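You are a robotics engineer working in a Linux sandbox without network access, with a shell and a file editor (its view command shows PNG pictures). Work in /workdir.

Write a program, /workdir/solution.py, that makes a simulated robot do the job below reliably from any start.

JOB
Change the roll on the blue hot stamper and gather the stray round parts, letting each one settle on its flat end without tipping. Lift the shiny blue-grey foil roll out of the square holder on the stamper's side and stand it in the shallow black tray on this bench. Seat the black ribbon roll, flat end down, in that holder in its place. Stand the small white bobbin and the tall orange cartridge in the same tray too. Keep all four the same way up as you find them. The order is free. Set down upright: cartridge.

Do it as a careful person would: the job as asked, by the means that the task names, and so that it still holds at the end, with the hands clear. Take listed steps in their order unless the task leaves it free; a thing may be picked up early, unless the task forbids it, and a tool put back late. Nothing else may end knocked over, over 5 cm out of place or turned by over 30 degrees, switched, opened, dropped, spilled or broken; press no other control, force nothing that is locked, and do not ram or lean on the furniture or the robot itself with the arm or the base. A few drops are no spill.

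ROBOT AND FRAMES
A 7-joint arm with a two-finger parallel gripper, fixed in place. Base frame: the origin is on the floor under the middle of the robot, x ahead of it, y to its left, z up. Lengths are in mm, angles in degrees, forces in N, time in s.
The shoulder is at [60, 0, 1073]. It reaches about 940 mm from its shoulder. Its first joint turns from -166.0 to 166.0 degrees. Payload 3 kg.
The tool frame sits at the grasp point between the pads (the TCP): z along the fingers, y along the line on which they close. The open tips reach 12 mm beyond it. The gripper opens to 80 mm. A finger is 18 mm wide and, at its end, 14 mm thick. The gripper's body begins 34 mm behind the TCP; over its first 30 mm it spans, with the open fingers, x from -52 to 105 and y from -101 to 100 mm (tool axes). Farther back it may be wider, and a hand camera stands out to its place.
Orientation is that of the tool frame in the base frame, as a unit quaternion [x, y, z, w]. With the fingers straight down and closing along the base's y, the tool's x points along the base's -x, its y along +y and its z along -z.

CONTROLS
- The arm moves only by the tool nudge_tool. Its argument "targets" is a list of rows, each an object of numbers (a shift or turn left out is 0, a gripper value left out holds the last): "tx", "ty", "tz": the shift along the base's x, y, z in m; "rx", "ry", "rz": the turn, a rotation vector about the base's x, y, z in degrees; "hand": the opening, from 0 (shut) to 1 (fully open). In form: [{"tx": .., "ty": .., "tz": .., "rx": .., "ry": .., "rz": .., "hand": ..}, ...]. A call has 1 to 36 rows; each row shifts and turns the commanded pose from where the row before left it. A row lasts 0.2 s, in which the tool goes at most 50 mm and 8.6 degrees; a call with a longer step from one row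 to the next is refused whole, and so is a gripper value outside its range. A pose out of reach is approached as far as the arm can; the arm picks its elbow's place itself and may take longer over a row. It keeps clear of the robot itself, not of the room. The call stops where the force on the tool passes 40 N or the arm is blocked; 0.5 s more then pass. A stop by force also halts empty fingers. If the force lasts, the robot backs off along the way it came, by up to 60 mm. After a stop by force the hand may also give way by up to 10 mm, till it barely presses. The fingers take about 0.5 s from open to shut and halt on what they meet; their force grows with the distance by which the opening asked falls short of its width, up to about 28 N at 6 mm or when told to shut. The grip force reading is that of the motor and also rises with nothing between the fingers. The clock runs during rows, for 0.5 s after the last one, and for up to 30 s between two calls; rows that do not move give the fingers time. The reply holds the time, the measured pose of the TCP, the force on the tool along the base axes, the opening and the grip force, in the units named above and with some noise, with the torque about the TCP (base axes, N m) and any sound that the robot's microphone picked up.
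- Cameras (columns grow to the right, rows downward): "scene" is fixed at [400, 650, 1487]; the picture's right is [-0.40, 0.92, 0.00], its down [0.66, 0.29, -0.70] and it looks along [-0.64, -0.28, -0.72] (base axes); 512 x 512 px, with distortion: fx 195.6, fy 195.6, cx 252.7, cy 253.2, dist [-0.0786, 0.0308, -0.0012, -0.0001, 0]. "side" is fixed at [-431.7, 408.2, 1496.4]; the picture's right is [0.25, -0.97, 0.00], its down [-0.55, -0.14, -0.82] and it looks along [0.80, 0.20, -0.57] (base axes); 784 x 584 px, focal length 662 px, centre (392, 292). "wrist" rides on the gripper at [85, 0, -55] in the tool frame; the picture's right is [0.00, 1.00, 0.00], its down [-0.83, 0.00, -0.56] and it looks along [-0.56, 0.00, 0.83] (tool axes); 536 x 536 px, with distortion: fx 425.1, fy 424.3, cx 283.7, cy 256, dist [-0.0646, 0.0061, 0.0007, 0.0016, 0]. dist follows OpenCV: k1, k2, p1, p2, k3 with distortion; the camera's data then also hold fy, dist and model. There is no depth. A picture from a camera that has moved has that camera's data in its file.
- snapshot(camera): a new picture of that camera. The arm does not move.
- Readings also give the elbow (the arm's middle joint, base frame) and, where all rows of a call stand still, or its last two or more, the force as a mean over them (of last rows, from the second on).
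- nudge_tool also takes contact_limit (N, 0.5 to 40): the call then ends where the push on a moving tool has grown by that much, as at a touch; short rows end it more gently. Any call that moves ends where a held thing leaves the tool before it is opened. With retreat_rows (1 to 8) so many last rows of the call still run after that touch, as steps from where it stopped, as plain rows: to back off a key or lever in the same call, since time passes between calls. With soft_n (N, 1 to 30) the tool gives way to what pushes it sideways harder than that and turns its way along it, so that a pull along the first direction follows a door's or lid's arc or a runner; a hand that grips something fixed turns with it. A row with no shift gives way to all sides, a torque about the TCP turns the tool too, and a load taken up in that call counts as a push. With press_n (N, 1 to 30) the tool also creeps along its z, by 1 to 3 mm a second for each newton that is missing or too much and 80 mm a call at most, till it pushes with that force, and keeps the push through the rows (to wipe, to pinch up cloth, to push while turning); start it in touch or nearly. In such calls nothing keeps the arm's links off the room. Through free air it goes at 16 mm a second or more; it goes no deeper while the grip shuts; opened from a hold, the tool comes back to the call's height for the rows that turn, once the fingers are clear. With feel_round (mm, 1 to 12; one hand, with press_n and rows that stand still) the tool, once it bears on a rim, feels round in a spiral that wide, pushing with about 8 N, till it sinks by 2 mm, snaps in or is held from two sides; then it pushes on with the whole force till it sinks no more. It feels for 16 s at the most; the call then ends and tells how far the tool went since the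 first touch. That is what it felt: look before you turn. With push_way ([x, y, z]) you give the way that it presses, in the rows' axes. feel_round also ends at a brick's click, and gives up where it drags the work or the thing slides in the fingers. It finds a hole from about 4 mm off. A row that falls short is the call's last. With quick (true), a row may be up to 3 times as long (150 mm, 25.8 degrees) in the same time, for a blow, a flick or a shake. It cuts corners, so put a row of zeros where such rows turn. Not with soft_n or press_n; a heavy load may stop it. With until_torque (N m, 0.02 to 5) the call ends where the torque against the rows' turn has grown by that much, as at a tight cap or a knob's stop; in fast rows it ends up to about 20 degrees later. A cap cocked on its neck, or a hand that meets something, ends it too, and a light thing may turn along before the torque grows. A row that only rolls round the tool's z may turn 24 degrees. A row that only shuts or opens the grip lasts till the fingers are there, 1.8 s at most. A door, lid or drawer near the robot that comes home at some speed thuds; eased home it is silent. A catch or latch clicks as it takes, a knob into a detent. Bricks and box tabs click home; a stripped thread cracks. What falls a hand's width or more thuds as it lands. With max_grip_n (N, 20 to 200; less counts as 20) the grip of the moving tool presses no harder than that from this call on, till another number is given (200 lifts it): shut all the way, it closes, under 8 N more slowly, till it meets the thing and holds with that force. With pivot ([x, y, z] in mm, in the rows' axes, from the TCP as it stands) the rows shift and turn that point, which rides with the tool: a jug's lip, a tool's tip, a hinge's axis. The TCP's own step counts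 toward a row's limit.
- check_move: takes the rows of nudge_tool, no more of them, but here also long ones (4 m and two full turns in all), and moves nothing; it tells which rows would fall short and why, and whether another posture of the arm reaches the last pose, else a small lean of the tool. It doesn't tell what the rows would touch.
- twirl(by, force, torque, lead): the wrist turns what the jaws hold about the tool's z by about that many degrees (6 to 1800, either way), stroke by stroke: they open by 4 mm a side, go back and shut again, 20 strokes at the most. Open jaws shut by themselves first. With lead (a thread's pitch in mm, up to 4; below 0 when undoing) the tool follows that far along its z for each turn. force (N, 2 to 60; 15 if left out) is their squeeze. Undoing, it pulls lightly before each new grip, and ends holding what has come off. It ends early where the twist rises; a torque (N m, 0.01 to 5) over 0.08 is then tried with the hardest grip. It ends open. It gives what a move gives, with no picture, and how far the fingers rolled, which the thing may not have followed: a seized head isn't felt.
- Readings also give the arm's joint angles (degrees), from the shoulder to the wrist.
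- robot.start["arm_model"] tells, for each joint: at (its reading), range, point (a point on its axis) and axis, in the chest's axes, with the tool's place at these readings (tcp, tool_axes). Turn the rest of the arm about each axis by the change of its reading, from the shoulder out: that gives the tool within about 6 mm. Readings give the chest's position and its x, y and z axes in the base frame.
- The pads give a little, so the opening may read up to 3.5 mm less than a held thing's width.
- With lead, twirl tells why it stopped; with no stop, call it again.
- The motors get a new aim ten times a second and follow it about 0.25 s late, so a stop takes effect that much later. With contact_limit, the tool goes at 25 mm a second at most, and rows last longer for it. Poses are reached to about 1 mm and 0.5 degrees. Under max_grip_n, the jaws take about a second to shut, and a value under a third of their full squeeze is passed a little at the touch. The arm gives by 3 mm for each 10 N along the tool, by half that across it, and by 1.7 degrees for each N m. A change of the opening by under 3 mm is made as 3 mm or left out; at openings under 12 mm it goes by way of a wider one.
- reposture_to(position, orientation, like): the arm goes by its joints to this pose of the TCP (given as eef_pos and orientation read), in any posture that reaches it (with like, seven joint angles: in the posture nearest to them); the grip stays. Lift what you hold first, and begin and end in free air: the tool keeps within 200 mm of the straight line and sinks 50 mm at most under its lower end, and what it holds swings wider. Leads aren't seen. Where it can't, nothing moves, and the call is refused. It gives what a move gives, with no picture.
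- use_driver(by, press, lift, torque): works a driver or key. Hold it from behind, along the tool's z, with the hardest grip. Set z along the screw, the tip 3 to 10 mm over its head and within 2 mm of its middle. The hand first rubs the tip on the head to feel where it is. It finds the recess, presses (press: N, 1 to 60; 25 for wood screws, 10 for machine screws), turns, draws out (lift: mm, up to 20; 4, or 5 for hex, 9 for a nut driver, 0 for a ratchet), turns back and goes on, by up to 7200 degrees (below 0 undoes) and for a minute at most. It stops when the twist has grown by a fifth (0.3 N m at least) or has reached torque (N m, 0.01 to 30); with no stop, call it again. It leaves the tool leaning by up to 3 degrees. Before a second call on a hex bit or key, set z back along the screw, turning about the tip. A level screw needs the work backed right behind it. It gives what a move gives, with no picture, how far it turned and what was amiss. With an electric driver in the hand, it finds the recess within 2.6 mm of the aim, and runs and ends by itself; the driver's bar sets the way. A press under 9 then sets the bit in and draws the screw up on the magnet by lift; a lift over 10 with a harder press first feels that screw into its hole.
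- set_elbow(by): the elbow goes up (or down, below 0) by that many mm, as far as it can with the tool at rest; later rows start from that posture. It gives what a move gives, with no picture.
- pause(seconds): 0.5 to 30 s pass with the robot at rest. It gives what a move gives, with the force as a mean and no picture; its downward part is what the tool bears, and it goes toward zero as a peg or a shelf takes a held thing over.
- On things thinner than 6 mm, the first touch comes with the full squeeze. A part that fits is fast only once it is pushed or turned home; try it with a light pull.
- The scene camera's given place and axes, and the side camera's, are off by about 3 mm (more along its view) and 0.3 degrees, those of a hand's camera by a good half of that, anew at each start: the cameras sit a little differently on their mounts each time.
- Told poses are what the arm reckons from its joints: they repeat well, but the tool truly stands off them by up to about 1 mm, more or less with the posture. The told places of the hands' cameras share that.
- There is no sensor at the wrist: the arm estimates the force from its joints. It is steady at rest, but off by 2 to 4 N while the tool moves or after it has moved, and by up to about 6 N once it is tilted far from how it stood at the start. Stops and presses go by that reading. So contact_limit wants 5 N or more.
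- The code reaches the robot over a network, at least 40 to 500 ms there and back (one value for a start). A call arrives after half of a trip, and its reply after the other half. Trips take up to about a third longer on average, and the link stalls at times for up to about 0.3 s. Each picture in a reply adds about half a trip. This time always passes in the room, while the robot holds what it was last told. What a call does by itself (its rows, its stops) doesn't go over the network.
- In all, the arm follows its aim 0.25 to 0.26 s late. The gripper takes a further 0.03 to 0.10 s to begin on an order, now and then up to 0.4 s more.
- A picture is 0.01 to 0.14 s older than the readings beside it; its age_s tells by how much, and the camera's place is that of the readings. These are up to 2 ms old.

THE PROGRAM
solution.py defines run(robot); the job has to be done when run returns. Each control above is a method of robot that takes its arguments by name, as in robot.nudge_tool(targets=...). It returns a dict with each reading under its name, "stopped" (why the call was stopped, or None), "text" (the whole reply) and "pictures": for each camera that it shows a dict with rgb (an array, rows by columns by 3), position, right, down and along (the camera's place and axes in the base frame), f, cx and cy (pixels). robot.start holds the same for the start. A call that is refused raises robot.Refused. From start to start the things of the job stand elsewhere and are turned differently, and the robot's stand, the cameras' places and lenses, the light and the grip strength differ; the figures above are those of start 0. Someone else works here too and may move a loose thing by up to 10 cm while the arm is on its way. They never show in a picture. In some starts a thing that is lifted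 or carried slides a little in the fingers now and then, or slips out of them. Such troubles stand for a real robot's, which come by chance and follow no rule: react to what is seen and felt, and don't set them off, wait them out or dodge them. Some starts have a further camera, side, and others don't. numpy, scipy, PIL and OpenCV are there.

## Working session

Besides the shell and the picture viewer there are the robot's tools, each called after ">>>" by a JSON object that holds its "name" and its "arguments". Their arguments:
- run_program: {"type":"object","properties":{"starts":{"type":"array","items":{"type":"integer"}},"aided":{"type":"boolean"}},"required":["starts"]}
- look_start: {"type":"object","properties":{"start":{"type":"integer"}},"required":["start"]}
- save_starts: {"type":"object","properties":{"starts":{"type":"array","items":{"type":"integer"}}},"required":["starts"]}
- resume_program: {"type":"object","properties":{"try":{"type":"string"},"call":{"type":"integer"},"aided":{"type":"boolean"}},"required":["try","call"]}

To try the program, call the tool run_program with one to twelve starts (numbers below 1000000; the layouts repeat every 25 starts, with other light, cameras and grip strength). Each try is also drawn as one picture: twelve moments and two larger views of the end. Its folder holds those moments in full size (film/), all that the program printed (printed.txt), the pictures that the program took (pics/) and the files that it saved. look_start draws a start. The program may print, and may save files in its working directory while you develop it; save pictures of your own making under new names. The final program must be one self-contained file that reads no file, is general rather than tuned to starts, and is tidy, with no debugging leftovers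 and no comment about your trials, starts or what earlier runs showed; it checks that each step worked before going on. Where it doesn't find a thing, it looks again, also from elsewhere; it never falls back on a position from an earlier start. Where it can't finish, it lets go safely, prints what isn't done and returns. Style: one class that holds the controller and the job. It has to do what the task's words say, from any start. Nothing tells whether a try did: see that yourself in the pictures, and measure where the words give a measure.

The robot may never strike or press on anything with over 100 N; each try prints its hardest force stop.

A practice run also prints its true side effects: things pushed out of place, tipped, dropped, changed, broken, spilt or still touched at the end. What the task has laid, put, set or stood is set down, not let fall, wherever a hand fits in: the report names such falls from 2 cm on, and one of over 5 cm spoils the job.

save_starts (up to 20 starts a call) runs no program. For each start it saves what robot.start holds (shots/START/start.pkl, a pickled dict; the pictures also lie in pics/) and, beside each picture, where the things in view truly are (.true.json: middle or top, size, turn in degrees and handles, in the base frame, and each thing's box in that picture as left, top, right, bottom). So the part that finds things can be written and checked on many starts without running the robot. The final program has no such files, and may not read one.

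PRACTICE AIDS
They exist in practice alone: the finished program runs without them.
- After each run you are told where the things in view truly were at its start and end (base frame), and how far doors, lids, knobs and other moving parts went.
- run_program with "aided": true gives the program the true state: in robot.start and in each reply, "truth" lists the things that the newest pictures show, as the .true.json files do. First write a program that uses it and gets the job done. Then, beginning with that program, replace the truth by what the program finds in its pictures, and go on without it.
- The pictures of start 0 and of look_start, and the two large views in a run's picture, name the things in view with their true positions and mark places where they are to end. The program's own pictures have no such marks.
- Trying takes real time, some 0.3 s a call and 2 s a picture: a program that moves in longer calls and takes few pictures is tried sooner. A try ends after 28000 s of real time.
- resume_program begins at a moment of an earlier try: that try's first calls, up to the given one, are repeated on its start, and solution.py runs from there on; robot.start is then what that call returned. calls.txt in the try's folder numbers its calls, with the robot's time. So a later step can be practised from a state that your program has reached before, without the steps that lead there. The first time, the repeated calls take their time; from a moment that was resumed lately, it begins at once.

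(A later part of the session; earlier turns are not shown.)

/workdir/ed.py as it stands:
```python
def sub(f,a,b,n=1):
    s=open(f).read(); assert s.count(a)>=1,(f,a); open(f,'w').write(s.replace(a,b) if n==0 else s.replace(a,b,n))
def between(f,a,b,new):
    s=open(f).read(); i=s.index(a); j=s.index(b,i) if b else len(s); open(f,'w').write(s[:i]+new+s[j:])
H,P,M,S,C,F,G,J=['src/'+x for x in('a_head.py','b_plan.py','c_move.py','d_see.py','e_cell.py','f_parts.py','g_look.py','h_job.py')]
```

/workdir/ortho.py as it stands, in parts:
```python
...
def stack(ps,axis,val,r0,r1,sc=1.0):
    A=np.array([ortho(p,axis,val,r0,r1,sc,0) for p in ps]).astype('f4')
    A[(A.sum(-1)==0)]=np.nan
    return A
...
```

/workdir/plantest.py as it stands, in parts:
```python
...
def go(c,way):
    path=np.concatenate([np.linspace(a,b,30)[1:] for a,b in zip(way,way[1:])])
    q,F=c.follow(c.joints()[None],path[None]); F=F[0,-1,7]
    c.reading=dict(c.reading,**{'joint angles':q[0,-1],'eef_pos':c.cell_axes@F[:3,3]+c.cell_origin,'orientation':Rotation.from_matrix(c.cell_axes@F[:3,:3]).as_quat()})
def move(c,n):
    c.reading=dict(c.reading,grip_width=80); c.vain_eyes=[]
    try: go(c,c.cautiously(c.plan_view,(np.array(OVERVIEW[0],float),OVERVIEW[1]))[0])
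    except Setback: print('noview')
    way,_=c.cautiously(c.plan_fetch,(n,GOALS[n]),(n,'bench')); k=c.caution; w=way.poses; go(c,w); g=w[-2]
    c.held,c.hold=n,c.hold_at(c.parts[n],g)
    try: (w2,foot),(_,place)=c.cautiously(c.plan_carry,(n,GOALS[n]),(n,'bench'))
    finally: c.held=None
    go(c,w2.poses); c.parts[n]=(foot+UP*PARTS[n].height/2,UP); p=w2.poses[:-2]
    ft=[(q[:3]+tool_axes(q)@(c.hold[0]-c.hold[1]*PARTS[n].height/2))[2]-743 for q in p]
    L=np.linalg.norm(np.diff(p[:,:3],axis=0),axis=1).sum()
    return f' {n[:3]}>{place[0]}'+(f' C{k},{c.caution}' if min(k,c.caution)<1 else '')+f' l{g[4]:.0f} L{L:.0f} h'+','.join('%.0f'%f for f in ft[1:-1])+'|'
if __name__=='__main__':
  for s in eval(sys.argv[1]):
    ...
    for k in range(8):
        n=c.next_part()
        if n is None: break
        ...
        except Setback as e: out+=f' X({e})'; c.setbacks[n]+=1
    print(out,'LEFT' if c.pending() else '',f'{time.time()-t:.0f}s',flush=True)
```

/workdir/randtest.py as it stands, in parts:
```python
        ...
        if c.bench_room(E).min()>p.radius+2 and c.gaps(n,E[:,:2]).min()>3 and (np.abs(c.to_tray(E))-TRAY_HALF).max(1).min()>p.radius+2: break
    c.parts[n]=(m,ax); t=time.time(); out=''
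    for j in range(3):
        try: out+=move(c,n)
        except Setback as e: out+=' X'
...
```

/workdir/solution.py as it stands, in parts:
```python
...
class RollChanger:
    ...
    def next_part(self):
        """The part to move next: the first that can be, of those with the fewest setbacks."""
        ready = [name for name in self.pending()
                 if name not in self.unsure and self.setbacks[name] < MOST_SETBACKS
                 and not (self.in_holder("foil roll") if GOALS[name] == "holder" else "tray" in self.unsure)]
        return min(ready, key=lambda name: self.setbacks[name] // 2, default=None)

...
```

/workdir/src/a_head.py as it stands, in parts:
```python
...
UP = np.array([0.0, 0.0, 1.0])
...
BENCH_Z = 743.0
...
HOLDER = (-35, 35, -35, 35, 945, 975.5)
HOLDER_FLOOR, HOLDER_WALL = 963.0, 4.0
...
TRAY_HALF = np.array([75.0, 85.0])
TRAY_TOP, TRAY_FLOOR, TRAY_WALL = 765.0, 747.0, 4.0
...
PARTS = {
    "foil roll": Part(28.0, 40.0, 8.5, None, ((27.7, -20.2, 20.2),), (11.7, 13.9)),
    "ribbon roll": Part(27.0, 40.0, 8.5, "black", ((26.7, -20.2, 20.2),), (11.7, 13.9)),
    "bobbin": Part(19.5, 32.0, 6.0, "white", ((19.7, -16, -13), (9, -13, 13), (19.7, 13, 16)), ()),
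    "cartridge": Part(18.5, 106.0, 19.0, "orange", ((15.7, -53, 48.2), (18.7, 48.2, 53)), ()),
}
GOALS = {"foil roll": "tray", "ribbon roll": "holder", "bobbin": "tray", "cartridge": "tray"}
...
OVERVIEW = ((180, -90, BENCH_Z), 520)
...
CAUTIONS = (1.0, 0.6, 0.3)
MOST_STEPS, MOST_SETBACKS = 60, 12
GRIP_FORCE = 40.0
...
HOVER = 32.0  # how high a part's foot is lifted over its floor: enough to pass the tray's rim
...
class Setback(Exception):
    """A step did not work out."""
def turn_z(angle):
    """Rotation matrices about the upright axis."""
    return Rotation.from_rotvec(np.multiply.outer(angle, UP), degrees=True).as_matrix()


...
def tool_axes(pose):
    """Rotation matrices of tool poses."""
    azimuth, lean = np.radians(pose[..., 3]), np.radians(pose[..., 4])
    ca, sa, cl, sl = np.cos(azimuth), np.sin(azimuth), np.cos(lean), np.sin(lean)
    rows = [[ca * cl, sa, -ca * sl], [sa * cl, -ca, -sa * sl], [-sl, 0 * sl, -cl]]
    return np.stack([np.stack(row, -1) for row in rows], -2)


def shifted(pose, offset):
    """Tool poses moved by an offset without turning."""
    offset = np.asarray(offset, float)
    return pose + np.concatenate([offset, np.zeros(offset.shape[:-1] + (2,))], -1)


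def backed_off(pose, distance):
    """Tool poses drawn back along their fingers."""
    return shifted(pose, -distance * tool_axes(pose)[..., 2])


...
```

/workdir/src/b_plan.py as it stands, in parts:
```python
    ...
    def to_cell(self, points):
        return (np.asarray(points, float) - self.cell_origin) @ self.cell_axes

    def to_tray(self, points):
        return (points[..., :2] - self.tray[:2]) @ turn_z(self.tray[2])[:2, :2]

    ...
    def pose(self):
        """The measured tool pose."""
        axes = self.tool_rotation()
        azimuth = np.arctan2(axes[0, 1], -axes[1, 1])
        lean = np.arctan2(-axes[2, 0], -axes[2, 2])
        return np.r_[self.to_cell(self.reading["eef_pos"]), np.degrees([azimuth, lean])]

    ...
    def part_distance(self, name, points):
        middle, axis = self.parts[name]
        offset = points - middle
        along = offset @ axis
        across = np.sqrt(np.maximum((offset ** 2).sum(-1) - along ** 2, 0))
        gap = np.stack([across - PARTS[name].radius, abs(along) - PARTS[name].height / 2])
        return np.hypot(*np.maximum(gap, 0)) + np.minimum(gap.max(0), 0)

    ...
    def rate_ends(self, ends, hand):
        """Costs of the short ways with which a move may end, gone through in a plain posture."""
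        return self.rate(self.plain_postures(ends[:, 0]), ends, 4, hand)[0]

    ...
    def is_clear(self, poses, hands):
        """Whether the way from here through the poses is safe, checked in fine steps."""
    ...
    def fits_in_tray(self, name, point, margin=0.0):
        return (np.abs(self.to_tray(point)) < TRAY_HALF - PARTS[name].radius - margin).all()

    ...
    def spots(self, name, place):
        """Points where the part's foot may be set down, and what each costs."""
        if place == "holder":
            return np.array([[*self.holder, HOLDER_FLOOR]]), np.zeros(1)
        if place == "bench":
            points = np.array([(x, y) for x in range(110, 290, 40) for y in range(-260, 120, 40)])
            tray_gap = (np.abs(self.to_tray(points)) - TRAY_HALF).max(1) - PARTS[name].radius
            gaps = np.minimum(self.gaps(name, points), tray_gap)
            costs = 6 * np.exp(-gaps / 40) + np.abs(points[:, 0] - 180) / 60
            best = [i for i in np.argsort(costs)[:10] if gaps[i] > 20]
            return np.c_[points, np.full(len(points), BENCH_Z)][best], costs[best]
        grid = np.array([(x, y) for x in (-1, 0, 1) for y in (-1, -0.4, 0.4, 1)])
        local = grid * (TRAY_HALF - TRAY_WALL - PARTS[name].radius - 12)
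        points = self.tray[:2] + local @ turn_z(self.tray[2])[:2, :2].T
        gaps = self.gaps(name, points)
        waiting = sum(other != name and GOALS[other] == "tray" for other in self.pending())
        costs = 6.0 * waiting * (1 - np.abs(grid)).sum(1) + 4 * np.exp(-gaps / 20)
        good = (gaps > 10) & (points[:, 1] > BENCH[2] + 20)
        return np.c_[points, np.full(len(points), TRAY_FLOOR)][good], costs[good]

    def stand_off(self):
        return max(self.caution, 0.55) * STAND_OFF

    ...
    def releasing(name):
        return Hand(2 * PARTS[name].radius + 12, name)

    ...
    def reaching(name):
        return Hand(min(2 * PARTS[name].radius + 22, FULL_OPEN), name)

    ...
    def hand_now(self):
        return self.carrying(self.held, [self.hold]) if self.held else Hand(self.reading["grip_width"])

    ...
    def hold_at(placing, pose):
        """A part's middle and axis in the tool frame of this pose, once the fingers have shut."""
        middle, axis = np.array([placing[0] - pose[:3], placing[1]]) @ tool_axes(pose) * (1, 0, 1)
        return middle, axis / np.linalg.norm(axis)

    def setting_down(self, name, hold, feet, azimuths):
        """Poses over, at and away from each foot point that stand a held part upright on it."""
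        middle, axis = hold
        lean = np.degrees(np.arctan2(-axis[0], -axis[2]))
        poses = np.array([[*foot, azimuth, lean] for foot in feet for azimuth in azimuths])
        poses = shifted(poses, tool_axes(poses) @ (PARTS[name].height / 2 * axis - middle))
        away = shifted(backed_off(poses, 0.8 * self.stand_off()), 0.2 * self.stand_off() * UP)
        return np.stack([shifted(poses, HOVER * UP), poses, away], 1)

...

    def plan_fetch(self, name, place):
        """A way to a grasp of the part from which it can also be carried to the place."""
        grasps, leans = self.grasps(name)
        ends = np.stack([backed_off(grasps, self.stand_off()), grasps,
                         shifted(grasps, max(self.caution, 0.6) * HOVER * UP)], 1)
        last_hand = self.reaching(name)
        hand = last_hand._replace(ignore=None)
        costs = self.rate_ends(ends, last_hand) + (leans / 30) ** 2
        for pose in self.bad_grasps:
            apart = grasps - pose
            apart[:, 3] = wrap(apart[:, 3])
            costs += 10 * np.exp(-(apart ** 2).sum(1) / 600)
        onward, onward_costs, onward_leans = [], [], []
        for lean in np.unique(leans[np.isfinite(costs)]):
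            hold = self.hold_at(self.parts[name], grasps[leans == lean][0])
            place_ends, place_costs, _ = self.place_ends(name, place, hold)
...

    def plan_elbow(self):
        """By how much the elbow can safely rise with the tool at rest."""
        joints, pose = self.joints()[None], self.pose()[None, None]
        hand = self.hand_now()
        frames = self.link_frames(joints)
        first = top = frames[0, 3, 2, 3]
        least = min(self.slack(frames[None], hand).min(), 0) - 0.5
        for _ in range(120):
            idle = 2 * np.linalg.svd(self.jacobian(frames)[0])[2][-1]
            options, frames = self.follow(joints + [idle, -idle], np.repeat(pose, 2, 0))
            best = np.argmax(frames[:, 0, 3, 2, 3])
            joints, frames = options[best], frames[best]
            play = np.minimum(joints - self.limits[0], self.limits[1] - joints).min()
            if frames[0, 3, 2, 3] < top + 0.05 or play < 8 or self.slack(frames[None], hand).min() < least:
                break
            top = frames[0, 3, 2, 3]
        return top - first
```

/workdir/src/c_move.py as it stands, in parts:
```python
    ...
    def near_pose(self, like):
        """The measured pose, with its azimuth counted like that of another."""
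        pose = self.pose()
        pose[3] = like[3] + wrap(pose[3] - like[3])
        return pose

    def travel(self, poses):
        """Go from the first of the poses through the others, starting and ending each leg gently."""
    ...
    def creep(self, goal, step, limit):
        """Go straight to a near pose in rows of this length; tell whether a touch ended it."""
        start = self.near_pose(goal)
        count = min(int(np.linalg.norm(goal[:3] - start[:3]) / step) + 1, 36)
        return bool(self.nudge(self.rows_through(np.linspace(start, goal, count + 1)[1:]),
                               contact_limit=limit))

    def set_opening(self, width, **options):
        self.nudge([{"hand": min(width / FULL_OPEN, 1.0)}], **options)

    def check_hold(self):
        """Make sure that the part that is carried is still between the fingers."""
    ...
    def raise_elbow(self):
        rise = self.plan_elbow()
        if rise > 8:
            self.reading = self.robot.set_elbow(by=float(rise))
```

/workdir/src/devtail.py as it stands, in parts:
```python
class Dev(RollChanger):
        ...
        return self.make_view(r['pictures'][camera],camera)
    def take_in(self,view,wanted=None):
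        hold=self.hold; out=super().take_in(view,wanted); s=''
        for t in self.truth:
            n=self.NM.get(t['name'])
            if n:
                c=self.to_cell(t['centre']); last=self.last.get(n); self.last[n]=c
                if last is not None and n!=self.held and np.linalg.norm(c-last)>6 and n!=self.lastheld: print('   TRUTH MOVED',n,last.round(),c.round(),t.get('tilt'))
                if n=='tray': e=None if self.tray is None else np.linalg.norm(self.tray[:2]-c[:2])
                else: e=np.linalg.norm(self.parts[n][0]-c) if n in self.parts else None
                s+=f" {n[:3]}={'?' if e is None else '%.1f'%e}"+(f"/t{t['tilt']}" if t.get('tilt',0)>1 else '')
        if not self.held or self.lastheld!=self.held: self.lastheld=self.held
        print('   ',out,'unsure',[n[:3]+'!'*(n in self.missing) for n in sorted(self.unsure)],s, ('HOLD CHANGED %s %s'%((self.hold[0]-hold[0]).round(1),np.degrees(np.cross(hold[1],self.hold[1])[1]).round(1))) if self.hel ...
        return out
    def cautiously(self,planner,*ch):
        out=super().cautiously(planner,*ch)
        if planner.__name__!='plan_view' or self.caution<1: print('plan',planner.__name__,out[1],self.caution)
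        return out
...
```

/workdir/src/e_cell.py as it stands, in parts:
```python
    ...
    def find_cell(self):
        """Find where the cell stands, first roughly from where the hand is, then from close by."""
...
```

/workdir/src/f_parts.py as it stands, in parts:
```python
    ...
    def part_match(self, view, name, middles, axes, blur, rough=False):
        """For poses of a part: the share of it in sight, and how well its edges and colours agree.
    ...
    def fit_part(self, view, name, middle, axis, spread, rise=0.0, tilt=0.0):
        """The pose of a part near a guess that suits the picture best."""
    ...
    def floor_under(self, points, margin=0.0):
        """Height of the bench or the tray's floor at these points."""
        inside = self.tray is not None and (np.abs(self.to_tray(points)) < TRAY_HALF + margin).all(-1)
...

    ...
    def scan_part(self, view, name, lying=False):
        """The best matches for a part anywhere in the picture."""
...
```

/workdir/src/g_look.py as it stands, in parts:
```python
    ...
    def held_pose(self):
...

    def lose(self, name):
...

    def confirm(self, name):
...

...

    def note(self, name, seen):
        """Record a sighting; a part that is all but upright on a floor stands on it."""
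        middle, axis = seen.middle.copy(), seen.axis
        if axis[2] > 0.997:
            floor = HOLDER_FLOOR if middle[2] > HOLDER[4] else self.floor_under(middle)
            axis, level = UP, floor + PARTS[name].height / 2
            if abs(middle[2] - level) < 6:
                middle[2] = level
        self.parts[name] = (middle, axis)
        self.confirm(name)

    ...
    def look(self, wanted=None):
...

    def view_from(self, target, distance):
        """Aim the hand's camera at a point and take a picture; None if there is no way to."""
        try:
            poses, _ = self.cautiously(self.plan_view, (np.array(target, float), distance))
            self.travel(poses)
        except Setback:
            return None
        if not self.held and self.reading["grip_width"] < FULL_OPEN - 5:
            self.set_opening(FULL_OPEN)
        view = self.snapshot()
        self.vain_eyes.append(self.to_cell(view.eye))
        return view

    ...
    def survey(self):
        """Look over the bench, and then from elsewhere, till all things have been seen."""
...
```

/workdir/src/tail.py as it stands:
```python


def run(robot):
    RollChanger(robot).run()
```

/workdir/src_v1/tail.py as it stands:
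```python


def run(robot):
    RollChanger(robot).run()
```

```bash
cd /workdir; python3 - <<'E'
from ed import *
between(P,'        if place == "bench":\n            points','        grid = np.array([(x, y) for x in (-1, 0, 1)','''        if place != "tray":
            points = np.array([(x, y) for x in range(120, 260, 30) for y in range(-260, 120, 30)])
            tray_gap = (np.abs(self.to_tray(points)) - TRAY_HALF).max(1) - PARTS[name].radius
            gaps = np.minimum(self.gaps(name, points), tray_gap)
            gaps -= PARTS[name].height / 3 * (place == "side")
            away = np.linalg.norm(points - self.parts[name][0][:2], axis=1)
            costs = 9 * np.exp(-gaps / 40) + np.abs(points[:, 0] - 180) / 40 + 4 * np.exp(-away / 30)
            best = [i for i in np.argsort(costs)[:12] if gaps[i] > 15]
            return np.c_[points, np.full(len(points), BENCH_Z)][best], costs[best]
''')
sub(P,'''        """Points where the part's foot may be set down, and what each costs."""''','''        """Points where the part may be set down, and what each costs.

        The place is the holder, the tray, the bench, or side: lying on the bench.
        """''')
between(P,'    def setting_down','    def plan_fetch','''    def setting_down(self, name, place, hold, feet, azimuths):
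        """Poses over, at and away from each foot point that set a held part down on it."""
        part, (middle, axis) = PARTS[name], hold
        lean, rise = np.degrees(np.arctan2(-axis[0], -axis[2])), part.height / 2
        if place == "side":
            lean, rise = lean - np.copysign(90, lean), part.radius
        poses = np.array([[*foot, azimuth, lean] for foot in feet for azimuth in azimuths])
        poses = shifted(poses, rise * UP - tool_axes(poses) @ middle)
        away = shifted(backed_off(poses, 0.8 * self.stand_off()), 0.2 * self.stand_off() * UP)
        return np.stack([shifted(poses, HOVER * UP), poses, away], 1)

    def place_ends(self, name, place, hold):
        """Ways down onto a place and back out, their costs, and the foot points they aim at."""
        feet, spot_costs = self.spots(name, place)
        if not len(feet):
            raise Setback(f"no room for the {name}")
        azimuths = np.arange(0, 360, 5 if len(feet) == 1 else 20)
        ends = self.setting_down(name, place, hold, feet, azimuths)
        costs = self.rate_ends(ends, self.releasing(name)) + np.repeat(spot_costs, len(azimuths))
        if place == "side":
            toward_robot = -(tool_axes(ends[:, 1]) @ hold[1])[:, 1]
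            costs[toward_robot < 0.8] = np.inf
        return ends, costs + (ends[:, 1, 4] / 42) ** 2, np.repeat(feet, len(azimuths), 0)

    def grasps(self, name, place):
        """Poses that take the part, and the lean at which each would hold it upright."""
        part, (middle, axis) = PARTS[name], self.parts[name]
        azimuths = np.degrees(np.arctan2(axis[1], axis[0])) + np.arange(0, 360, 10)
        turns = [(azimuth, np.degrees(np.arctan2(ahead, rise)))
                 for azimuth, (ahead, aside, rise) in zip(azimuths, axis @ turn_z(azimuths))
                 if abs(aside) < 0.25]
        point, most = middle + 2 * (1 - axis[2]) * UP, 155
        if place != "side":
            point, most = point + (part.height / 2 - part.depth + 10 * (1 - self.caution)) * axis, 90
        options = np.array([[*point, azimuth, lean + turn, lean] for azimuth, turn in turns
                            for lean in range(-most, most + 1, 5) if abs(lean + turn) <= 65])
        return options[:, :5], options[:, 5]

''')
sub(P,'self.grasps(name)\n','self.grasps(name, place)\n')
sub(P,'last_hand) + (leans / 30) ** 2','last_hand) + (grasps[:, 4] / 42) ** 2')
between(P,'    def cautiously','    def plan_elbow','''    def cautiously(self, planner, *groups):
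        """The plan with the widest margins, and its arguments, from the first group that has one."""
        reason = Setback("nothing to plan")
        for choices in groups:
            for self.caution in CAUTIONS:
                for choice in choices:
                    try:
                        return planner(*choice), choice
                    except Setback as setback:
                        reason = setback
        raise reason

''')
sub(G,'self.cautiously(self.plan_view, (np.array(target, float), distance))','self.cautiously(self.plan_view, [(np.array(target, float), distance)])')
between(G,'    def note(','    def take_in','''    def at_rest(self, name, middle, axis):
        """The pose nearest to this one in which the part stands or lies on its floor."""
        floor = HOLDER_FLOOR if middle[2] > HOLDER[4] else self.floor_under(middle)
        if axis[2] > 0.7:
            return np.r_[middle[:2], floor + PARTS[name].height / 2], UP
        return np.r_[middle[:2], floor + PARTS[name].radius], np.r_[axis[:2] / np.hypot(*axis[:2]), 0]

    def note(self, name, seen):
        """Record a sighting; a part that is all but at rest on a floor is taken to be so."""
        middle, axis = self.at_rest(name, seen.middle, seen.axis)
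        resting = axis @ seen.axis > 0.993 and abs(middle - seen.middle)[2] < 6
        self.parts[name] = (middle, axis) if resting else (seen.middle, seen.axis)
        self.confirm(name)

    def refit(self, view, name, spread, may_lean):
        """The part near its known place: at rest on its floor, unless it clearly leans."""
        middle, axis = self.at_rest(name, *self.parts[name])
        seen = self.fit_part(view, name, middle, axis, spread, 4, 0 if axis[2] else 8)
        if may_lean and seen.edges < 0.75:
            leaning = self.fit_part(view, name, *self.parts[name], spread, 12, 22)
            if leaning.edges > max(seen.edges + 0.15, 0.6):
                return leaning
        return seen

    def follow_part(self, view, name, wanted):
        """Check that a part is where it was; tell whether it was seen there."""
        middle, axis = self.parts[name]
        if self.part_match(view, name, middle[None], axis[None], 1)[0][0] < 0.5:
            return False
        seen = self.refit(view, name, 7, wanted or 0 != axis[2] != 1)
        sight = self.to_cell(view.eye) - middle
        steep = sight[2] > 0.7 * np.linalg.norm(sight)
        if seen.edges > 0.65 or (seen.edges > 0.42 and seen.colour > 0.6):
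            news = name in self.unsure or np.linalg.norm((seen.middle - middle)[:2]) > 3
            if wanted or (steep and news):
                self.note(name, seen)
            return True
        if seen.share > 0.6 and (seen.edges < 0.25 or seen.colour < 0.4 or steep):
            self.lose(name)
        return False

    def search_part(self, view, name):
        """Search the picture for a part; one that was seen before may also have fallen over."""
        sightings = self.scan_part(view, name)
        if name in self.parts:
            sightings += [*self.scan_part(view, name, lying=True), self.refit(view, name, 15, True)]
        others = [other for other in self.parts if other not in self.missing]
        sightings = [seen for seen in sightings
                     if seen.share > 0.6 and seen.edges > 0.5 and seen.colour > 0.62
                     and seen.edges + seen.colour > 1.3
                     and all(self.part_distance(other, seen.middle[None])[0] > 8 for other in others)]
        if not sightings:
            return False
        seen = max(sightings, key=lambda seen: seen.edges + seen.colour + 0.1 * seen.axis[2])
        if name != "cartridge" and seen.axis[2] < 0.3:
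            # Both ends look alike: the top is taken to be the one toward which it toppled.
            seen = seen._replace(axis=seen.axis * np.copysign(1, seen.axis @ (seen.middle - self.parts[name][0])))
        self.note(name, seen)
        return True

''')
E
sed -n '/def pending/,$p' src/h_job.py | head -5 >/dev/null; cat > src/h_job.py <<'E'

    # ------------------------------------------------------------------ the job

    def in_holder(self, name):
        return name in self.parts and np.linalg.norm(self.parts[name][0] - HOLDER[5] * UP) < 45

    def is_done(self, name):
        if name not in self.parts or self.tray is None or name in {self.held, *self.fallen}:
            return False
        middle, axis = self.parts[name]
        foot = middle[2] - PARTS[name].height / 2
        if GOALS[name] == "holder":
            return axis[2] == 1 and self.in_holder(name) and abs(foot - HOLDER_FLOOR) < 1
        return axis[2] == 1 and self.fits_in_tray(name, middle) and abs(foot - TRAY_FLOOR) < 1

    def pending(self):
        return [name for name in PARTS if not self.is_done(name)]

    def ready(self):
        """The parts that can be moved now, those with the fewest setbacks first."""
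        names = [name for name in self.pending()
                 if name not in self.unsure and self.setbacks[name] < MOST_SETBACKS
                 and "tray" not in self.unsure
                 and not (GOALS[name] == "holder" and self.in_holder("foil roll"))]
        return sorted(names, key=lambda name: self.setbacks[name] // 3)

    def choose(self):
        """A part to move and the way to it: straight to its goal, or else to a better place."""
        self.raise_elbow()
        names = self.ready()
        way, (name, _) = self.cautiously(
            self.plan_fetch, [(name, GOALS[name]) for name in names],
            [(name, "bench") for name in names],
            [(name, "side") for name in names if self.parts[name][1][2] < 0.7])
        return name, way.poses

    def still_clear(self, poses, hand):
        """Whether a planned way, from its present pose on, still keeps a part of its margins."""
        planned, self.caution = self.caution, self.caution - 0.5
        poses = np.array(poses)
        poses[:, 3] += self.pose()[3] - self.near_pose(poses[0])[3]
        clear = self.is_clear(poses[1:], [hand] * len(poses))
        self.caution = planned
        return clear

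    def close_in(self, name, poses):
        """Go on to a planned grasp in stages, following the part; return the poses as corrected."""
        for stage, share in enumerate((0.55, 0.85, 1.0, 1.0)):
            before, axis = self.parts[name]
            seen = self.look(name)
            if name in self.unsure or not (seen or stage):
                self.unsure.add(name)
                raise Setback(f"the {name} is not where it was")
            shift = self.parts[name][0] - before
            if np.linalg.norm(shift) > 12 or axis @ self.parts[name][1] < 0.985:
                raise Setback(f"the {name} has moved")
            if stage and np.linalg.norm(shift) < 3:
                self.parts[name], shift = (before, axis), np.zeros(3)
            if self.holder is None and self.in_holder(name):
                self.holder = self.parts[name][0][:2]
            poses = shifted(poses, shift)
            goal = poses[0] + share * (poses[1] - poses[0])
            if stage == 3 and not shift.any():
                break
            if not self.still_clear([poses[0], goal, poses[1]], self.reaching(name)):
                raise Setback(f"the way to the {name} is too tight")
            if self.creep(goal, 5, 9):
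                self.bad_grasps.append(poses[1])
                raise Setback(f"the hand met something on its way to the {name}")
        return poses

    def fetch(self, name, poses):
        """Take the part and lift it clear; put it back if the grip has become poor."""
        self.set_opening(self.reaching(name).opening)
        self.travel(poses[:-2])
        try:
            before, grasp, lifted = self.close_in(name, poses[-3:])
            self.set_opening(0, max_grip_n=GRIP_FORCE)
            if not -8 < self.reading["grip_width"] - 2 * PARTS[name].radius < 3:
                self.set_opening(self.reaching(name).opening)
                self.bad_grasps.append(grasp)
                self.unsure.add(name)
                raise Setback(f"the fingers missed the {name}")
        except Setback:
            self.creep(poses[-3], 5, 12)
            raise
        placing = self.parts[name]
        hold = self.hold_at(placing, self.pose())
        self.held, self.hold, self.grip = name, hold, self.reading["grip_width"]
        self.creep(lifted, 4, 20)
        self.check_hold()
        self.look()
        if np.linalg.norm(self.hold[0] - hold[0]) > 6 and self.setbacks[name] < MOST_SETBACKS - 4:
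            self.creep(grasp, 1.5, 6)
            self.check_hold()
            self.let_go(placing, before)
            raise Setback(f"the {name} slid in the fingers and was put back")

    def spot_is_good(self, name, place, foot):
        if place == "holder":
            return True
        in_tray = "tray" not in self.unsure and self.fits_in_tray(name, foot, TRAY_WALL + 3)
        return self.gaps(name, foot[None, :2])[0] > 3 and (in_tray or place != "tray")

    def let_down(self, name, place, foot):
        """Lower the held part till it bears on the floor of its place; return the way back out."""
        if place == "holder" and self.holder_misses:
            foot = foot + turn_z(135.0 * self.holder_misses) @ (3, 0, 0)
        for last in (False, True):
            self.look()
            hover, down, away = self.setting_down(name, place, self.hold, [foot], [self.pose()[3]])[0]
            if not self.spot_is_good(name, place, foot):
                raise Setback(f"the place for the {name} has changed")
            if not self.still_clear([hover, down, away], self.releasing(name)):
                raise Setback(f"the way down for the {name} is too tight")
            if last:
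                break
            self.creep(shifted(down, 18 * UP), 3, 8)
            self.check_hold()
        touched = self.creep(shifted(down, -9 * UP), 1.0, 6)
        self.check_hold()
        if not touched or self.pose()[2] - down[2] > (8 if place == "holder" else 12):
            self.holder_misses += place == "holder"
            self.creep(hover, 4, 20)
            raise Setback(f"the {name} did not come to rest on its place")
        return away

    def deliver(self, places):
        """Carry the held part to the first of the places that can be reached, and set it down."""
        name = self.held
        (way, foot), (_, place) = self.cautiously(self.plan_carry,
                                                  *([(name, place)] for place in places))
        route = way.poses[:-2]
        self.travel(route[:2])
        for i in range(2, len(route)):
            self.look()
            if not self.still_clear(route[i - 1:], self.hand_now()):
                raise Setback(f"the way for the {name} is no longer clear")
            self.travel(route[i - 1:i + 1])
        away = self.let_down(name, place, foot)
        self.fallen.discard(name)
        self.let_go(self.at_rest(name, *self.held_pose()), away)
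        self.look(name)

    def let_go(self, placing, away):
        """Open the fingers and draw them back."""
        name, self.held = self.held, None
        self.parts[name] = placing
        self.unsure.add(name)
        self.set_opening(self.releasing(name).opening)
        self.creep(away, 5, 12)

    def let_go_anyhow(self):
        """Set the held part down on the bench, or failing that on whatever is under it."""
        try:
            self.deliver(("bench", "side", "tray"))
        except Setback:
            for _ in range(6):
                if not self.held or self.creep(shifted(self.pose(), -60 * UP), 2, 6):
                    break
            if self.held:
                self.let_go(self.held_pose(), backed_off(self.pose(), 50))

    def step(self):
        """Move one part, or go on with the one that is held, and then look round."""
        names = [self.held] if self.held else self.ready()
        try:
            if not self.held:
                name, poses = self.choose()
                names = [name]
                self.fetch(name, poses)
            self.deliver((GOALS[self.held], "bench", "side"))
            self.setbacks[names[0]] += not self.is_done(names[0])
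        except Setback as setback:
            print(f"Setback: {setback}.")
            for name in names:
                self.setbacks[name] += 1
            if self.held and self.setbacks[self.held] >= MOST_SETBACKS - 2:
                self.let_go_anyhow()
        if not self.held or "tray" in self.unsure:
            self.survey()

    def run(self):
        try:
            self.find_cell()
            if self.unsure:
                self.survey()
            checked = False
            for _ in range(MOST_STEPS):
                if self.held or self.ready():
                    self.step()
                    checked = False
                elif checked:
                    break
                else:
                    self.unsure.update(PARTS, ["tray"])
                    self.survey()
                    checked = True
            if self.held:
                self.let_go_anyhow()
        except Setback as setback:
            print(f"Stopped: {setback}.")
        for name in PARTS:
            if not self.is_done(name):
                print(f"Not done: the {name} has not been set in the {GOALS[name]}.")
            elif name in self.unsure:
                print(f"Not confirmed: the {name} was set in the {GOALS[name]} but not seen there again.")
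        if not self.pending():
            print("Done: the ribbon roll is in the holder and the other three stand in the tray.")
E
python3 - <<'E'
from ed import *
between('plantest.py','def move','if __name__','''def move(c):
    c.reading=dict(c.reading,grip_width=80); c.vain_eyes=[]; c.raise_elbow=lambda:0
    try: go(c,c.cautiously(c.plan_view,[(np.array(OVERVIEW[0],float),OVERVIEW[1])])[0])
    except Setback: print('noview')
    n,w=c.choose(); k=c.caution; go(c,w); g=w[-2]
    c.held,c.hold=n,c.hold_at(c.parts[n],g)
    try: (w2,foot),(_,place)=c.cautiously(c.plan_carry,*([(n,p)] for p in (GOALS[n],'bench','side')))
    finally: c.held=None
    go(c,w2.poses); q=w2.poses[-2]; c.parts[n]=c.at_rest(n,q[:3]+tool_axes(q)@c.hold[0],tool_axes(q)@c.hold[1]); p=w2.poses[:-2]
    ft=[(q[:3]+tool_axes(q)@(c.hold[0]-c.hold[1]*PARTS[n].height/2))[2]-743 for q in p]
    return f' {n[:3]}>{place[0]}'+(f' C{k},{c.caution}' if min(k,c.caution)<1 else '')+f' l{g[4]:.0f}'+(f'>{q[4]:.0f}' if abs(q[4]-g[4])>1 else '')+' h'+','.join('%.0f'%f for f in ft[1:-1])+'|'
''')
between('plantest.py','        n=c.next_part()','    print(out,','''        if not c.ready(): break
        try: out+=move(c)
        except Setback as e: out+=f' X({e})'
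''')
sub('randtest.py','out+=move(c,n)','out+=move(c)')
sub('randtest.py',"c.parts[n]=(m,ax); t=","c.parts[n]=(m,ax); c.ready=lambda:[n]; t=")
sub('src/devtail.py',"if planner.__name__!='plan_view' or self.caution<1","if planner.__name__!='plan_view' or self.caution<1")
E
export OMP_NUM_THREADS=1; timeout 570 python3 randtest.py lie 2 50 > /tmp/a.txt 2>&1 & timeout 570 python3 randtest.py car 1 40 > /tmp/b.txt 2>&1; wait; grep -c OK /tmp/a.txt /tmp/b.txt; grep -v "^OK" /tmp/a.txt /tmp/b.txt -h| cut -c1-120; echo; grep -h ">s" /tmp/b.txt /tmp/a.txt| grep OK | cut -c1-120 | head -12
```

```text
/tmp/a.txt:37
/tmp/b.txt:25
BAD 23 car [37. 52.] hd286  X X X 2s
BAD 1 car [ 82. -98.] hd257  X X X 2s
BAD 7 car [  69. -153.] hd87  X X X 4s
BAD 6 bob [ 44. -29.] hd85  X X X 2s
BAD 16 foi [276. -75.] hd65  X X X 2s
BAD 22 bob [24. 22.] hd95  X X X 2s
BAD 21 car [ 78. -32.] hd116  X X X 2s
BAD 14 foi [ 38. -26.] hd108  X X X 2s
BAD 14 rib [  36. -107.] hd305  X X X 2s
BAD 0 bob [ 277. -161.] hd80  X X X 4s
BAD 18 car [ 49. -35.] hd118  X X X 2s
BAD 3 foi [270. -39.] hd67  X X X 6s
BAD 14 rib [ 300. -219.] hd112  X X X 2s
BAD 10 car [67. -3.] hd271  X X X 3s
BAD 1 car [81. -9.] hd283  X X X 2s
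BAD 17 car [46.  9.] hd69  X X X 2s
BAD 10 car [ 89. -66.] hd101  X X X 2s
BAD 12 car [  77. -151.] hd249  X X X 2s
BAD 7 car [  43. -200.] hd92  X X X 2s
BAD 18 car [68. 48.] hd189  X X X 2s
BAD 12 car [  80. -153.] hd264  X X X 2s
BAD 10 car [ 289. -153.] hd83  X X X 2s
BAD 9 car [292. -78.] hd94  X X X 2s
BAD 20 car [44. 47.] hd90  X X X 2s
BAD 13 car [71. 43.] hd205  X X X 3s
BAD 20 car [ 50. -80.] hd130  X X X 3s
BAD 15 car [272.  30.] hd291  X X X 2s
BAD 13 car [64. 54.] hd76  X X X 2s

OK  6 car [126. -14.] hd194  car>s l-20 h56,57| car>t l20>-70 h47,43| 13s
OK  11 car [268. -13.] hd350  car>s l-15 h61,58| car>t l25>-65 h52,46| 10s
OK  5 bob [ 239. -153.] hd348  bob>s C0.3,1.0 l-20 h57,58| bob>t l30>-60 h53,47| 17s
OK  0 foi [184.  22.] hd125  foi>s l5 h64,67| foi>t l-50>40 h51,46| 10s
OK  4 bob [  33. -186.] hd200  bob>s l-40 h58,58| bob>t C0.6,0.6 l-50>40 h52,44| 13s
OK  9 bob [115. -62.] hd152  bob>s l5 h58,59| bob>t l30>-60 h50,46| 9s
OK  10 rib [91. 23.] hd158  rib>s l-30 h64,64| rib>h l-40>50 h66,284| 7s
OK  13 bob [165. -38.] hd112  bob>s l10 h57,57| bob>t l30>-60 h49,43| 11s
OK  19 car [281.  31.] hd47  car>s l-25 h58,62| car>t l5>-85 h50,46| 9s
```

```bash
cd /workdir && ls && wc -l src/*.py && cat build.sh && cat src/a_head.py
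```

```text
build.sh
caltest.py
cellov.py
celltest.py
chk.sh
dev.py
ed.py
explore_base.py
geom.py
heat.py
heat2.py
inhand.py
kin.py
logs.py
model.py
mont.py
ortho.py
ov.py
parttest.py
pics
plantest.py
plot.py
randtest.py
replay.py
runs
seams.py
shots
solution.py
src
src_v1
start0
summ.py
summ2.py
t1.py
t2.py
t3.py
t4.py
t5.py
t6.py
util.py
why.py
  204 src/a_head.py
  528 src/b_plan.py
   69 src/c_move.py
  152 src/d_see.py
   45 src/devtail.py
   90 src/e_cell.py
  212 src/f_parts.py
  160 src/g_look.py
  209 src/h_job.py
    4 src/tail.py
 1673 total
#!/bin/bash
cd /workdir; cat src/[a-z]_*.py src/${1}tail.py > solution.py && python3 -c "import solution" && python3 -m pyflakes solution.py 2>/dev/null; wc -l solution.py
"""Change the hot stamper's roll and stand the stray round parts in the tray.

Lengths are in mm and angles in degrees. The work is done in the cell frame: its origin is on
the floor under the middle of the roll holder, x runs along the bench toward the second
machine, y toward the back of the bench, z up. Where the cell stands is found in the pictures.

A tool pose is (x, y, z, azimuth, lean). The fingers always close along a level line; azimuth
is the direction of the hand's camera side, and lean tips the hand's back toward that side.
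"""
from collections import namedtuple

import cv2
import numpy as np
from scipy import ndimage, optimize
from scipy.spatial.transform import Rotation

UP = np.array([0.0, 0.0, 1.0])

# The furniture. Boxes are (x0, x1, y0, y1, z0, z1).
BENCH_Z = 743.0
BENCH = (-265, 935, -325, 275, 660, BENCH_Z)
HOLDER = (-35, 35, -35, 35, 945, 975.5)
HOLDER_FLOOR, HOLDER_WALL = 963.0, 4.0
MACHINE_PLACES = ((0, 0), (610, 70))
MACHINE = (
    *((-251, 1, -274 + 9.5 * i, 205, 743, 790 + 7 * i) for i in range(7)),  # base, sloping in front
    (-43, -17, -262, -232, 743, 827),    # buttons
    (-233, -207, -262, -232, 743, 827),
    (-170, -80, -258, -232, 743, 824),
    (-236, -14, -186, 95, 824, 845),     # table
    (-233, -17, -172, 0, 824, 863),      # guides
    (-190, -60, -115, 15, 824, 885),     # nest
    (-242, -8, -60, 35, 824, 905),        # clamps
    (-204, -46, 10, 34, 824, 1115),      # guide rods
    (-201, -49, 55, 190, 824, 1115),     # column
    (-184, -66, -115, 52, 995, 1115),    # hot head
    (-202, -48, -154, 190, 1115, 1294),  # housing
    (-185, -68, -177, -154, 1160, 1205),  # dials
    (-147, -103, -87, -43, 1292, 1435),  # stroke screw
)
MACHINE_MIDDLE = -125
HOSE = ((-48, -15, 35, 65, 1090, 1142), (-21, -7, 33, 44, 1040, 1095), (-12, -5, 36, 52, 1010, 1046),
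        (-14, -5, 45, 64, 975, 1018), (-25, -7, 56, 84, 925, 980), (-48, -18, 76, 112, 865, 932))
SURROUNDINGS = (
    (-450, 1050, 255, 400, 743, 1600),   # notices behind the bench
    (-450, -255, -250, 400, 743, 1600),  # post and notice on its left
    (900, 1050, -340, 400, 743, 1600),   # posts on its right
    (-450, 1050, -330, 400, 1540, 1600),  # lamp
)
# Edges of a machine that show well: the button panel, the table and the base.
MACHINE_EDGES = (
    ((-240, -267, 786), (-10, -267, 786)), ((-240, -214, 829), (-10, -214, 829)),
    ((-230, -185, 842.5), (-20, -185, 842.5)), ((-245, -272, 770), (-5, -272, 770)),
    *(((x, -265, 787.5), (x, -216, 827.5)) for x in (-243, -7.5)),
    *(((x, -205, 830), (x, 0, 830)) for x in (-250.3, 0.3)),
    *(((x, -260, 767), (x, 100, 767)) for x in (-250.3, 0.3)),
)
BENCH_EDGES = [((x, -324, BENCH_Z), (x + 290, -324, BENCH_Z)) for x in (-250, 40, 330, 620)]
TRAY_HALF = np.array([75.0, 85.0])
TRAY_TOP, TRAY_FLOOR, TRAY_WALL = 765.0, 747.0, 4.0

# depth: how far under its top the pads take it. drums: the cylinders (radius, from, to) that
# make it up, along its axis from the middle. core: the radii of the card core in a roll's ends.
Part = namedtuple("Part", "radius height depth colour drums core")
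PARTS = {
    "foil roll": Part(28.0, 40.0, 8.5, None, ((27.7, -20.2, 20.2),), (11.7, 13.9)),
    "ribbon roll": Part(27.0, 40.0, 8.5, "black", ((26.7, -20.2, 20.2),), (11.7, 13.9)),
    "bobbin": Part(19.5, 32.0, 6.0, "white", ((19.7, -16, -13), (9, -13, 13), (19.7, 13, 16)), ()),
    "cartridge": Part(18.5, 106.0, 19.0, "orange", ((15.7, -53, 48.2), (18.7, 48.2, 53)), ()),
}

GOALS = {"foil roll": "tray", "ribbon roll": "holder", "bobbin": "tray", "cartridge": "tray"}

# The arm: modified Denavit-Hartenberg rows (a, d, alpha, sign, offset), and spheres
# (x, y, z, radius) that wrap each link. Link 7 is the tool.
JOINTS = ((0, 0, 0, 1, 0), (0, 0, -90, 1, 0), (0, 316, 90, 1, 0), (82.5, 0, 90, -1, 0),
          (-82.5, 384, -90, 1, 0), (0, 0, 90, -1, 180), (88, 0, 90, 1, 45))
FLANGE_TO_TOOL = (135.0, 207.0)
LEAST_ELBOW_BEND = 36.0
LINK_SPHERES = {
    2: [(0, 0, -80, 62), (40, 30, -20, 62), (82, 20, 0, 60), (82, 60, 0, 58)],
    3: [(0, 0, 20, 60), (0, 0, 60, 58), (-40, 30, 20, 60), (-82, 80, 0, 62)],
    4: [(0, 0, -240, 60), (0, 10, -200, 60), (0, 45, -165, 52), (0, 70, -130, 44),
        (0, 85, -90, 42), (0, 88, -50, 44), (0, 80, 0, 55), (0, 45, 0, 55)],
    5: [(0, 0, 0, 56), (45, 5, 5, 54), (88, 40, 0, 49), (88, 5, 0, 52), (88, -25, 0, 49)],
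    6: [(0, 0, 78, 48), (30, 30, 82, 35), (48, 48, 82, 35)],
}
HAND_SPHERES = (
    [(x, y, -45, 14) for x in (-11, 11) for y in (-91, -68, -45, -22, 0, 22, 45, 68, 91)]
    + [(0, y, -76, 32) for y in (-74, -37, 0, 37, 74)] + [(0, 88, -108, 21)]
    + [(-40, y, z, 14) for y in (-6, 6) for z in (-53, -72)]
    + [(93, y, -65, 18) for y in (-8, 8)] + [(62, 0, -79, 12)])
FINGER_SPHERES = [(x, 7, z, 7.5) for x in (-3, 3) for z in (5.5, -4)] + [(0, 14, -21, 13)]
CAMERA_PLACE = np.array([85.0, 0.0, -55.0])
CAMERA_AXES = np.array([(0, 1, 0), (-0.827, 0, -0.562), (-0.562, 0, 0.827)]).T
# The outline of a finger's dark pad in the tool frame, with y counted from the pad's face.
PAD_SEAMS = (((9, 9, 9), (9, 9, -5.6)), ((8.5, 8, -5.6), (-9, 8, -5.6)),
             ((9, 1, 9.35), (9, 12, 9.35)), ((-8.45, 1, -5.6), (-8.45, 9, -5.6)))
LINK_MARGIN, HAND_MARGIN, FINGER_MARGIN, LOAD_MARGIN = 14.0, 6.0, 2.5, 7.0
# The robot's own body in the base frame: upright capsules (x, y, z0, z1, radius) and its plate.
BODY_CAPSULES = ((60, 0, 740, 1073, 100), (-160, 165, 740, 1600, 45))
BODY_PLATE = (-200, 170, -135, 235, 600, 745)

# What the hand is like on a stretch: its opening, a part that is no obstacle to it, and the
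# spheres that wrap what it carries.
Hand = namedtuple("Hand", "opening ignore load", defaults=(None, None))
# A way through tool poses, the posture in which it ends, and which start and end it joins.
Way = namedtuple("Way", "cost poses joints start end")
# A picture: its camera's place and axes in the base frame, its lens, its edges and colours, and
# the readings beside it if it is the hand camera's.
View = namedtuple("View", "eye axes focal centre lens edges colours reading")
BLURS = (1.0, 2.0, 4.0, 8.0)

# Points that the hand's camera is aimed at when things are searched for, and from how far.
OVERVIEW = ((180, -90, BENCH_Z), 520)
HOLDER_VIEW = ((0, 0, 1003), 260)
SEARCH_VIEWS = (((470, -265, BENCH_Z), 400), ((180, 110, BENCH_Z), 430), ((-110, -300, BENCH_Z), 380),
                ((70, -130, BENCH_Z), 340), ((290, -130, BENCH_Z), 340), ((740, -170, BENCH_Z), 430))

CAUTIONS = (1.0, 0.6, 0.3)
MOST_STEPS, MOST_SETBACKS = 60, 12
GRIP_FORCE = 40.0
FULL_OPEN = 80.0
STAND_OFF = 80.0
HOVER = 32.0  # how high a part's foot is lifted over its floor: enough to pass the tray's rim
FIELD_ORIGIN, FIELD_END, FIELD_STEP = np.array([-450, -560, 620]), (1050, 330, 1580), 6.0

# A part as found in a picture: how much of it is in sight and how well that agrees with it.
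Sighting = namedtuple("Sighting", "middle axis share edges colour")


class Setback(Exception):
    """A step did not work out."""


def turn_z(angle):
    """Rotation matrices about the upright axis."""
    return Rotation.from_rotvec(np.multiply.outer(angle, UP), degrees=True).as_matrix()


def wrap(angle, period=360.0):
    """The equivalent angle nearest to zero."""
    return (angle + period / 2) % period - period / 2


def tool_axes(pose):
    """Rotation matrices of tool poses."""
    azimuth, lean = np.radians(pose[..., 3]), np.radians(pose[..., 4])
    ca, sa, cl, sl = np.cos(azimuth), np.sin(azimuth), np.cos(lean), np.sin(lean)
    rows = [[ca * cl, sa, -ca * sl], [sa * cl, -ca, -sa * sl], [-sl, 0 * sl, -cl]]
    return np.stack([np.stack(row, -1) for row in rows], -2)


def shifted(pose, offset):
    """Tool poses moved by an offset without turning."""
    offset = np.asarray(offset, float)
    return pose + np.concatenate([offset, np.zeros(offset.shape[:-1] + (2,))], -1)


def backed_off(pose, distance):
    """Tool poses drawn back along their fingers."""
    return shifted(pose, -distance * tool_axes(pose)[..., 2])


def walls(half_x, half_y, thickness, low, high):
    """The four walls of an open box round the z axis."""
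    return [(-half_x, half_x, y, y + thickness, low, high) for y in (-half_y, half_y - thickness)] + [
        (x, x + thickness, -half_y, half_y, low, high) for x in (-half_x, half_x - thickness)]


def box_distance(points, box):
    """Signed distance of points from a box."""
    box = np.asarray(box, np.float32)
    gap = np.maximum(box[::2] - points, points - box[1::2])
    return np.sqrt((np.maximum(gap, 0) ** 2).sum(-1)) + np.minimum(gap.max(-1), 0)


class RollChanger:
    """The controller and the job."""

    def __init__(self, robot):
        self.robot = robot
        self.reading = robot.start
        model = robot.start["arm_model"]
        self.limits = np.array(model["range"], float).T
        self.shoulder = np.add(robot.start["chest position"], model["point"][0])
        self.random = np.random.default_rng(0)
        self.field = self.distance_field()
        self.cell_origin, self.cell_axes = np.zeros(3), np.eye(3)
        self.camera_shift, self.camera_turn = np.zeros(3), np.eye(3)
        self.holder = None   # x, y
        self.tray = None     # x, y, heading
        self.parts = {}      # name: (middle, axis)
        self.unsure = {"tray", *PARTS}   # what has to be seen before the job goes on
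        self.missing = set(self.unsure)  # what has to be searched for
        self.fallen = set()  # parts that slipped and have not been set down since
        self.held = None
        self.hold = None     # middle and axis of the held part in the tool frame
        self.grip = 0.0      # the opening at which it was held when last seen
        self.bad_grasps = []
        self.holder_misses = 0
        self.vain_eyes = []  # where the camera has been in the present search
        self.setbacks = dict.fromkeys(PARTS, 0)
        self.caution = 1.0   # the share of the margins that is kept
```

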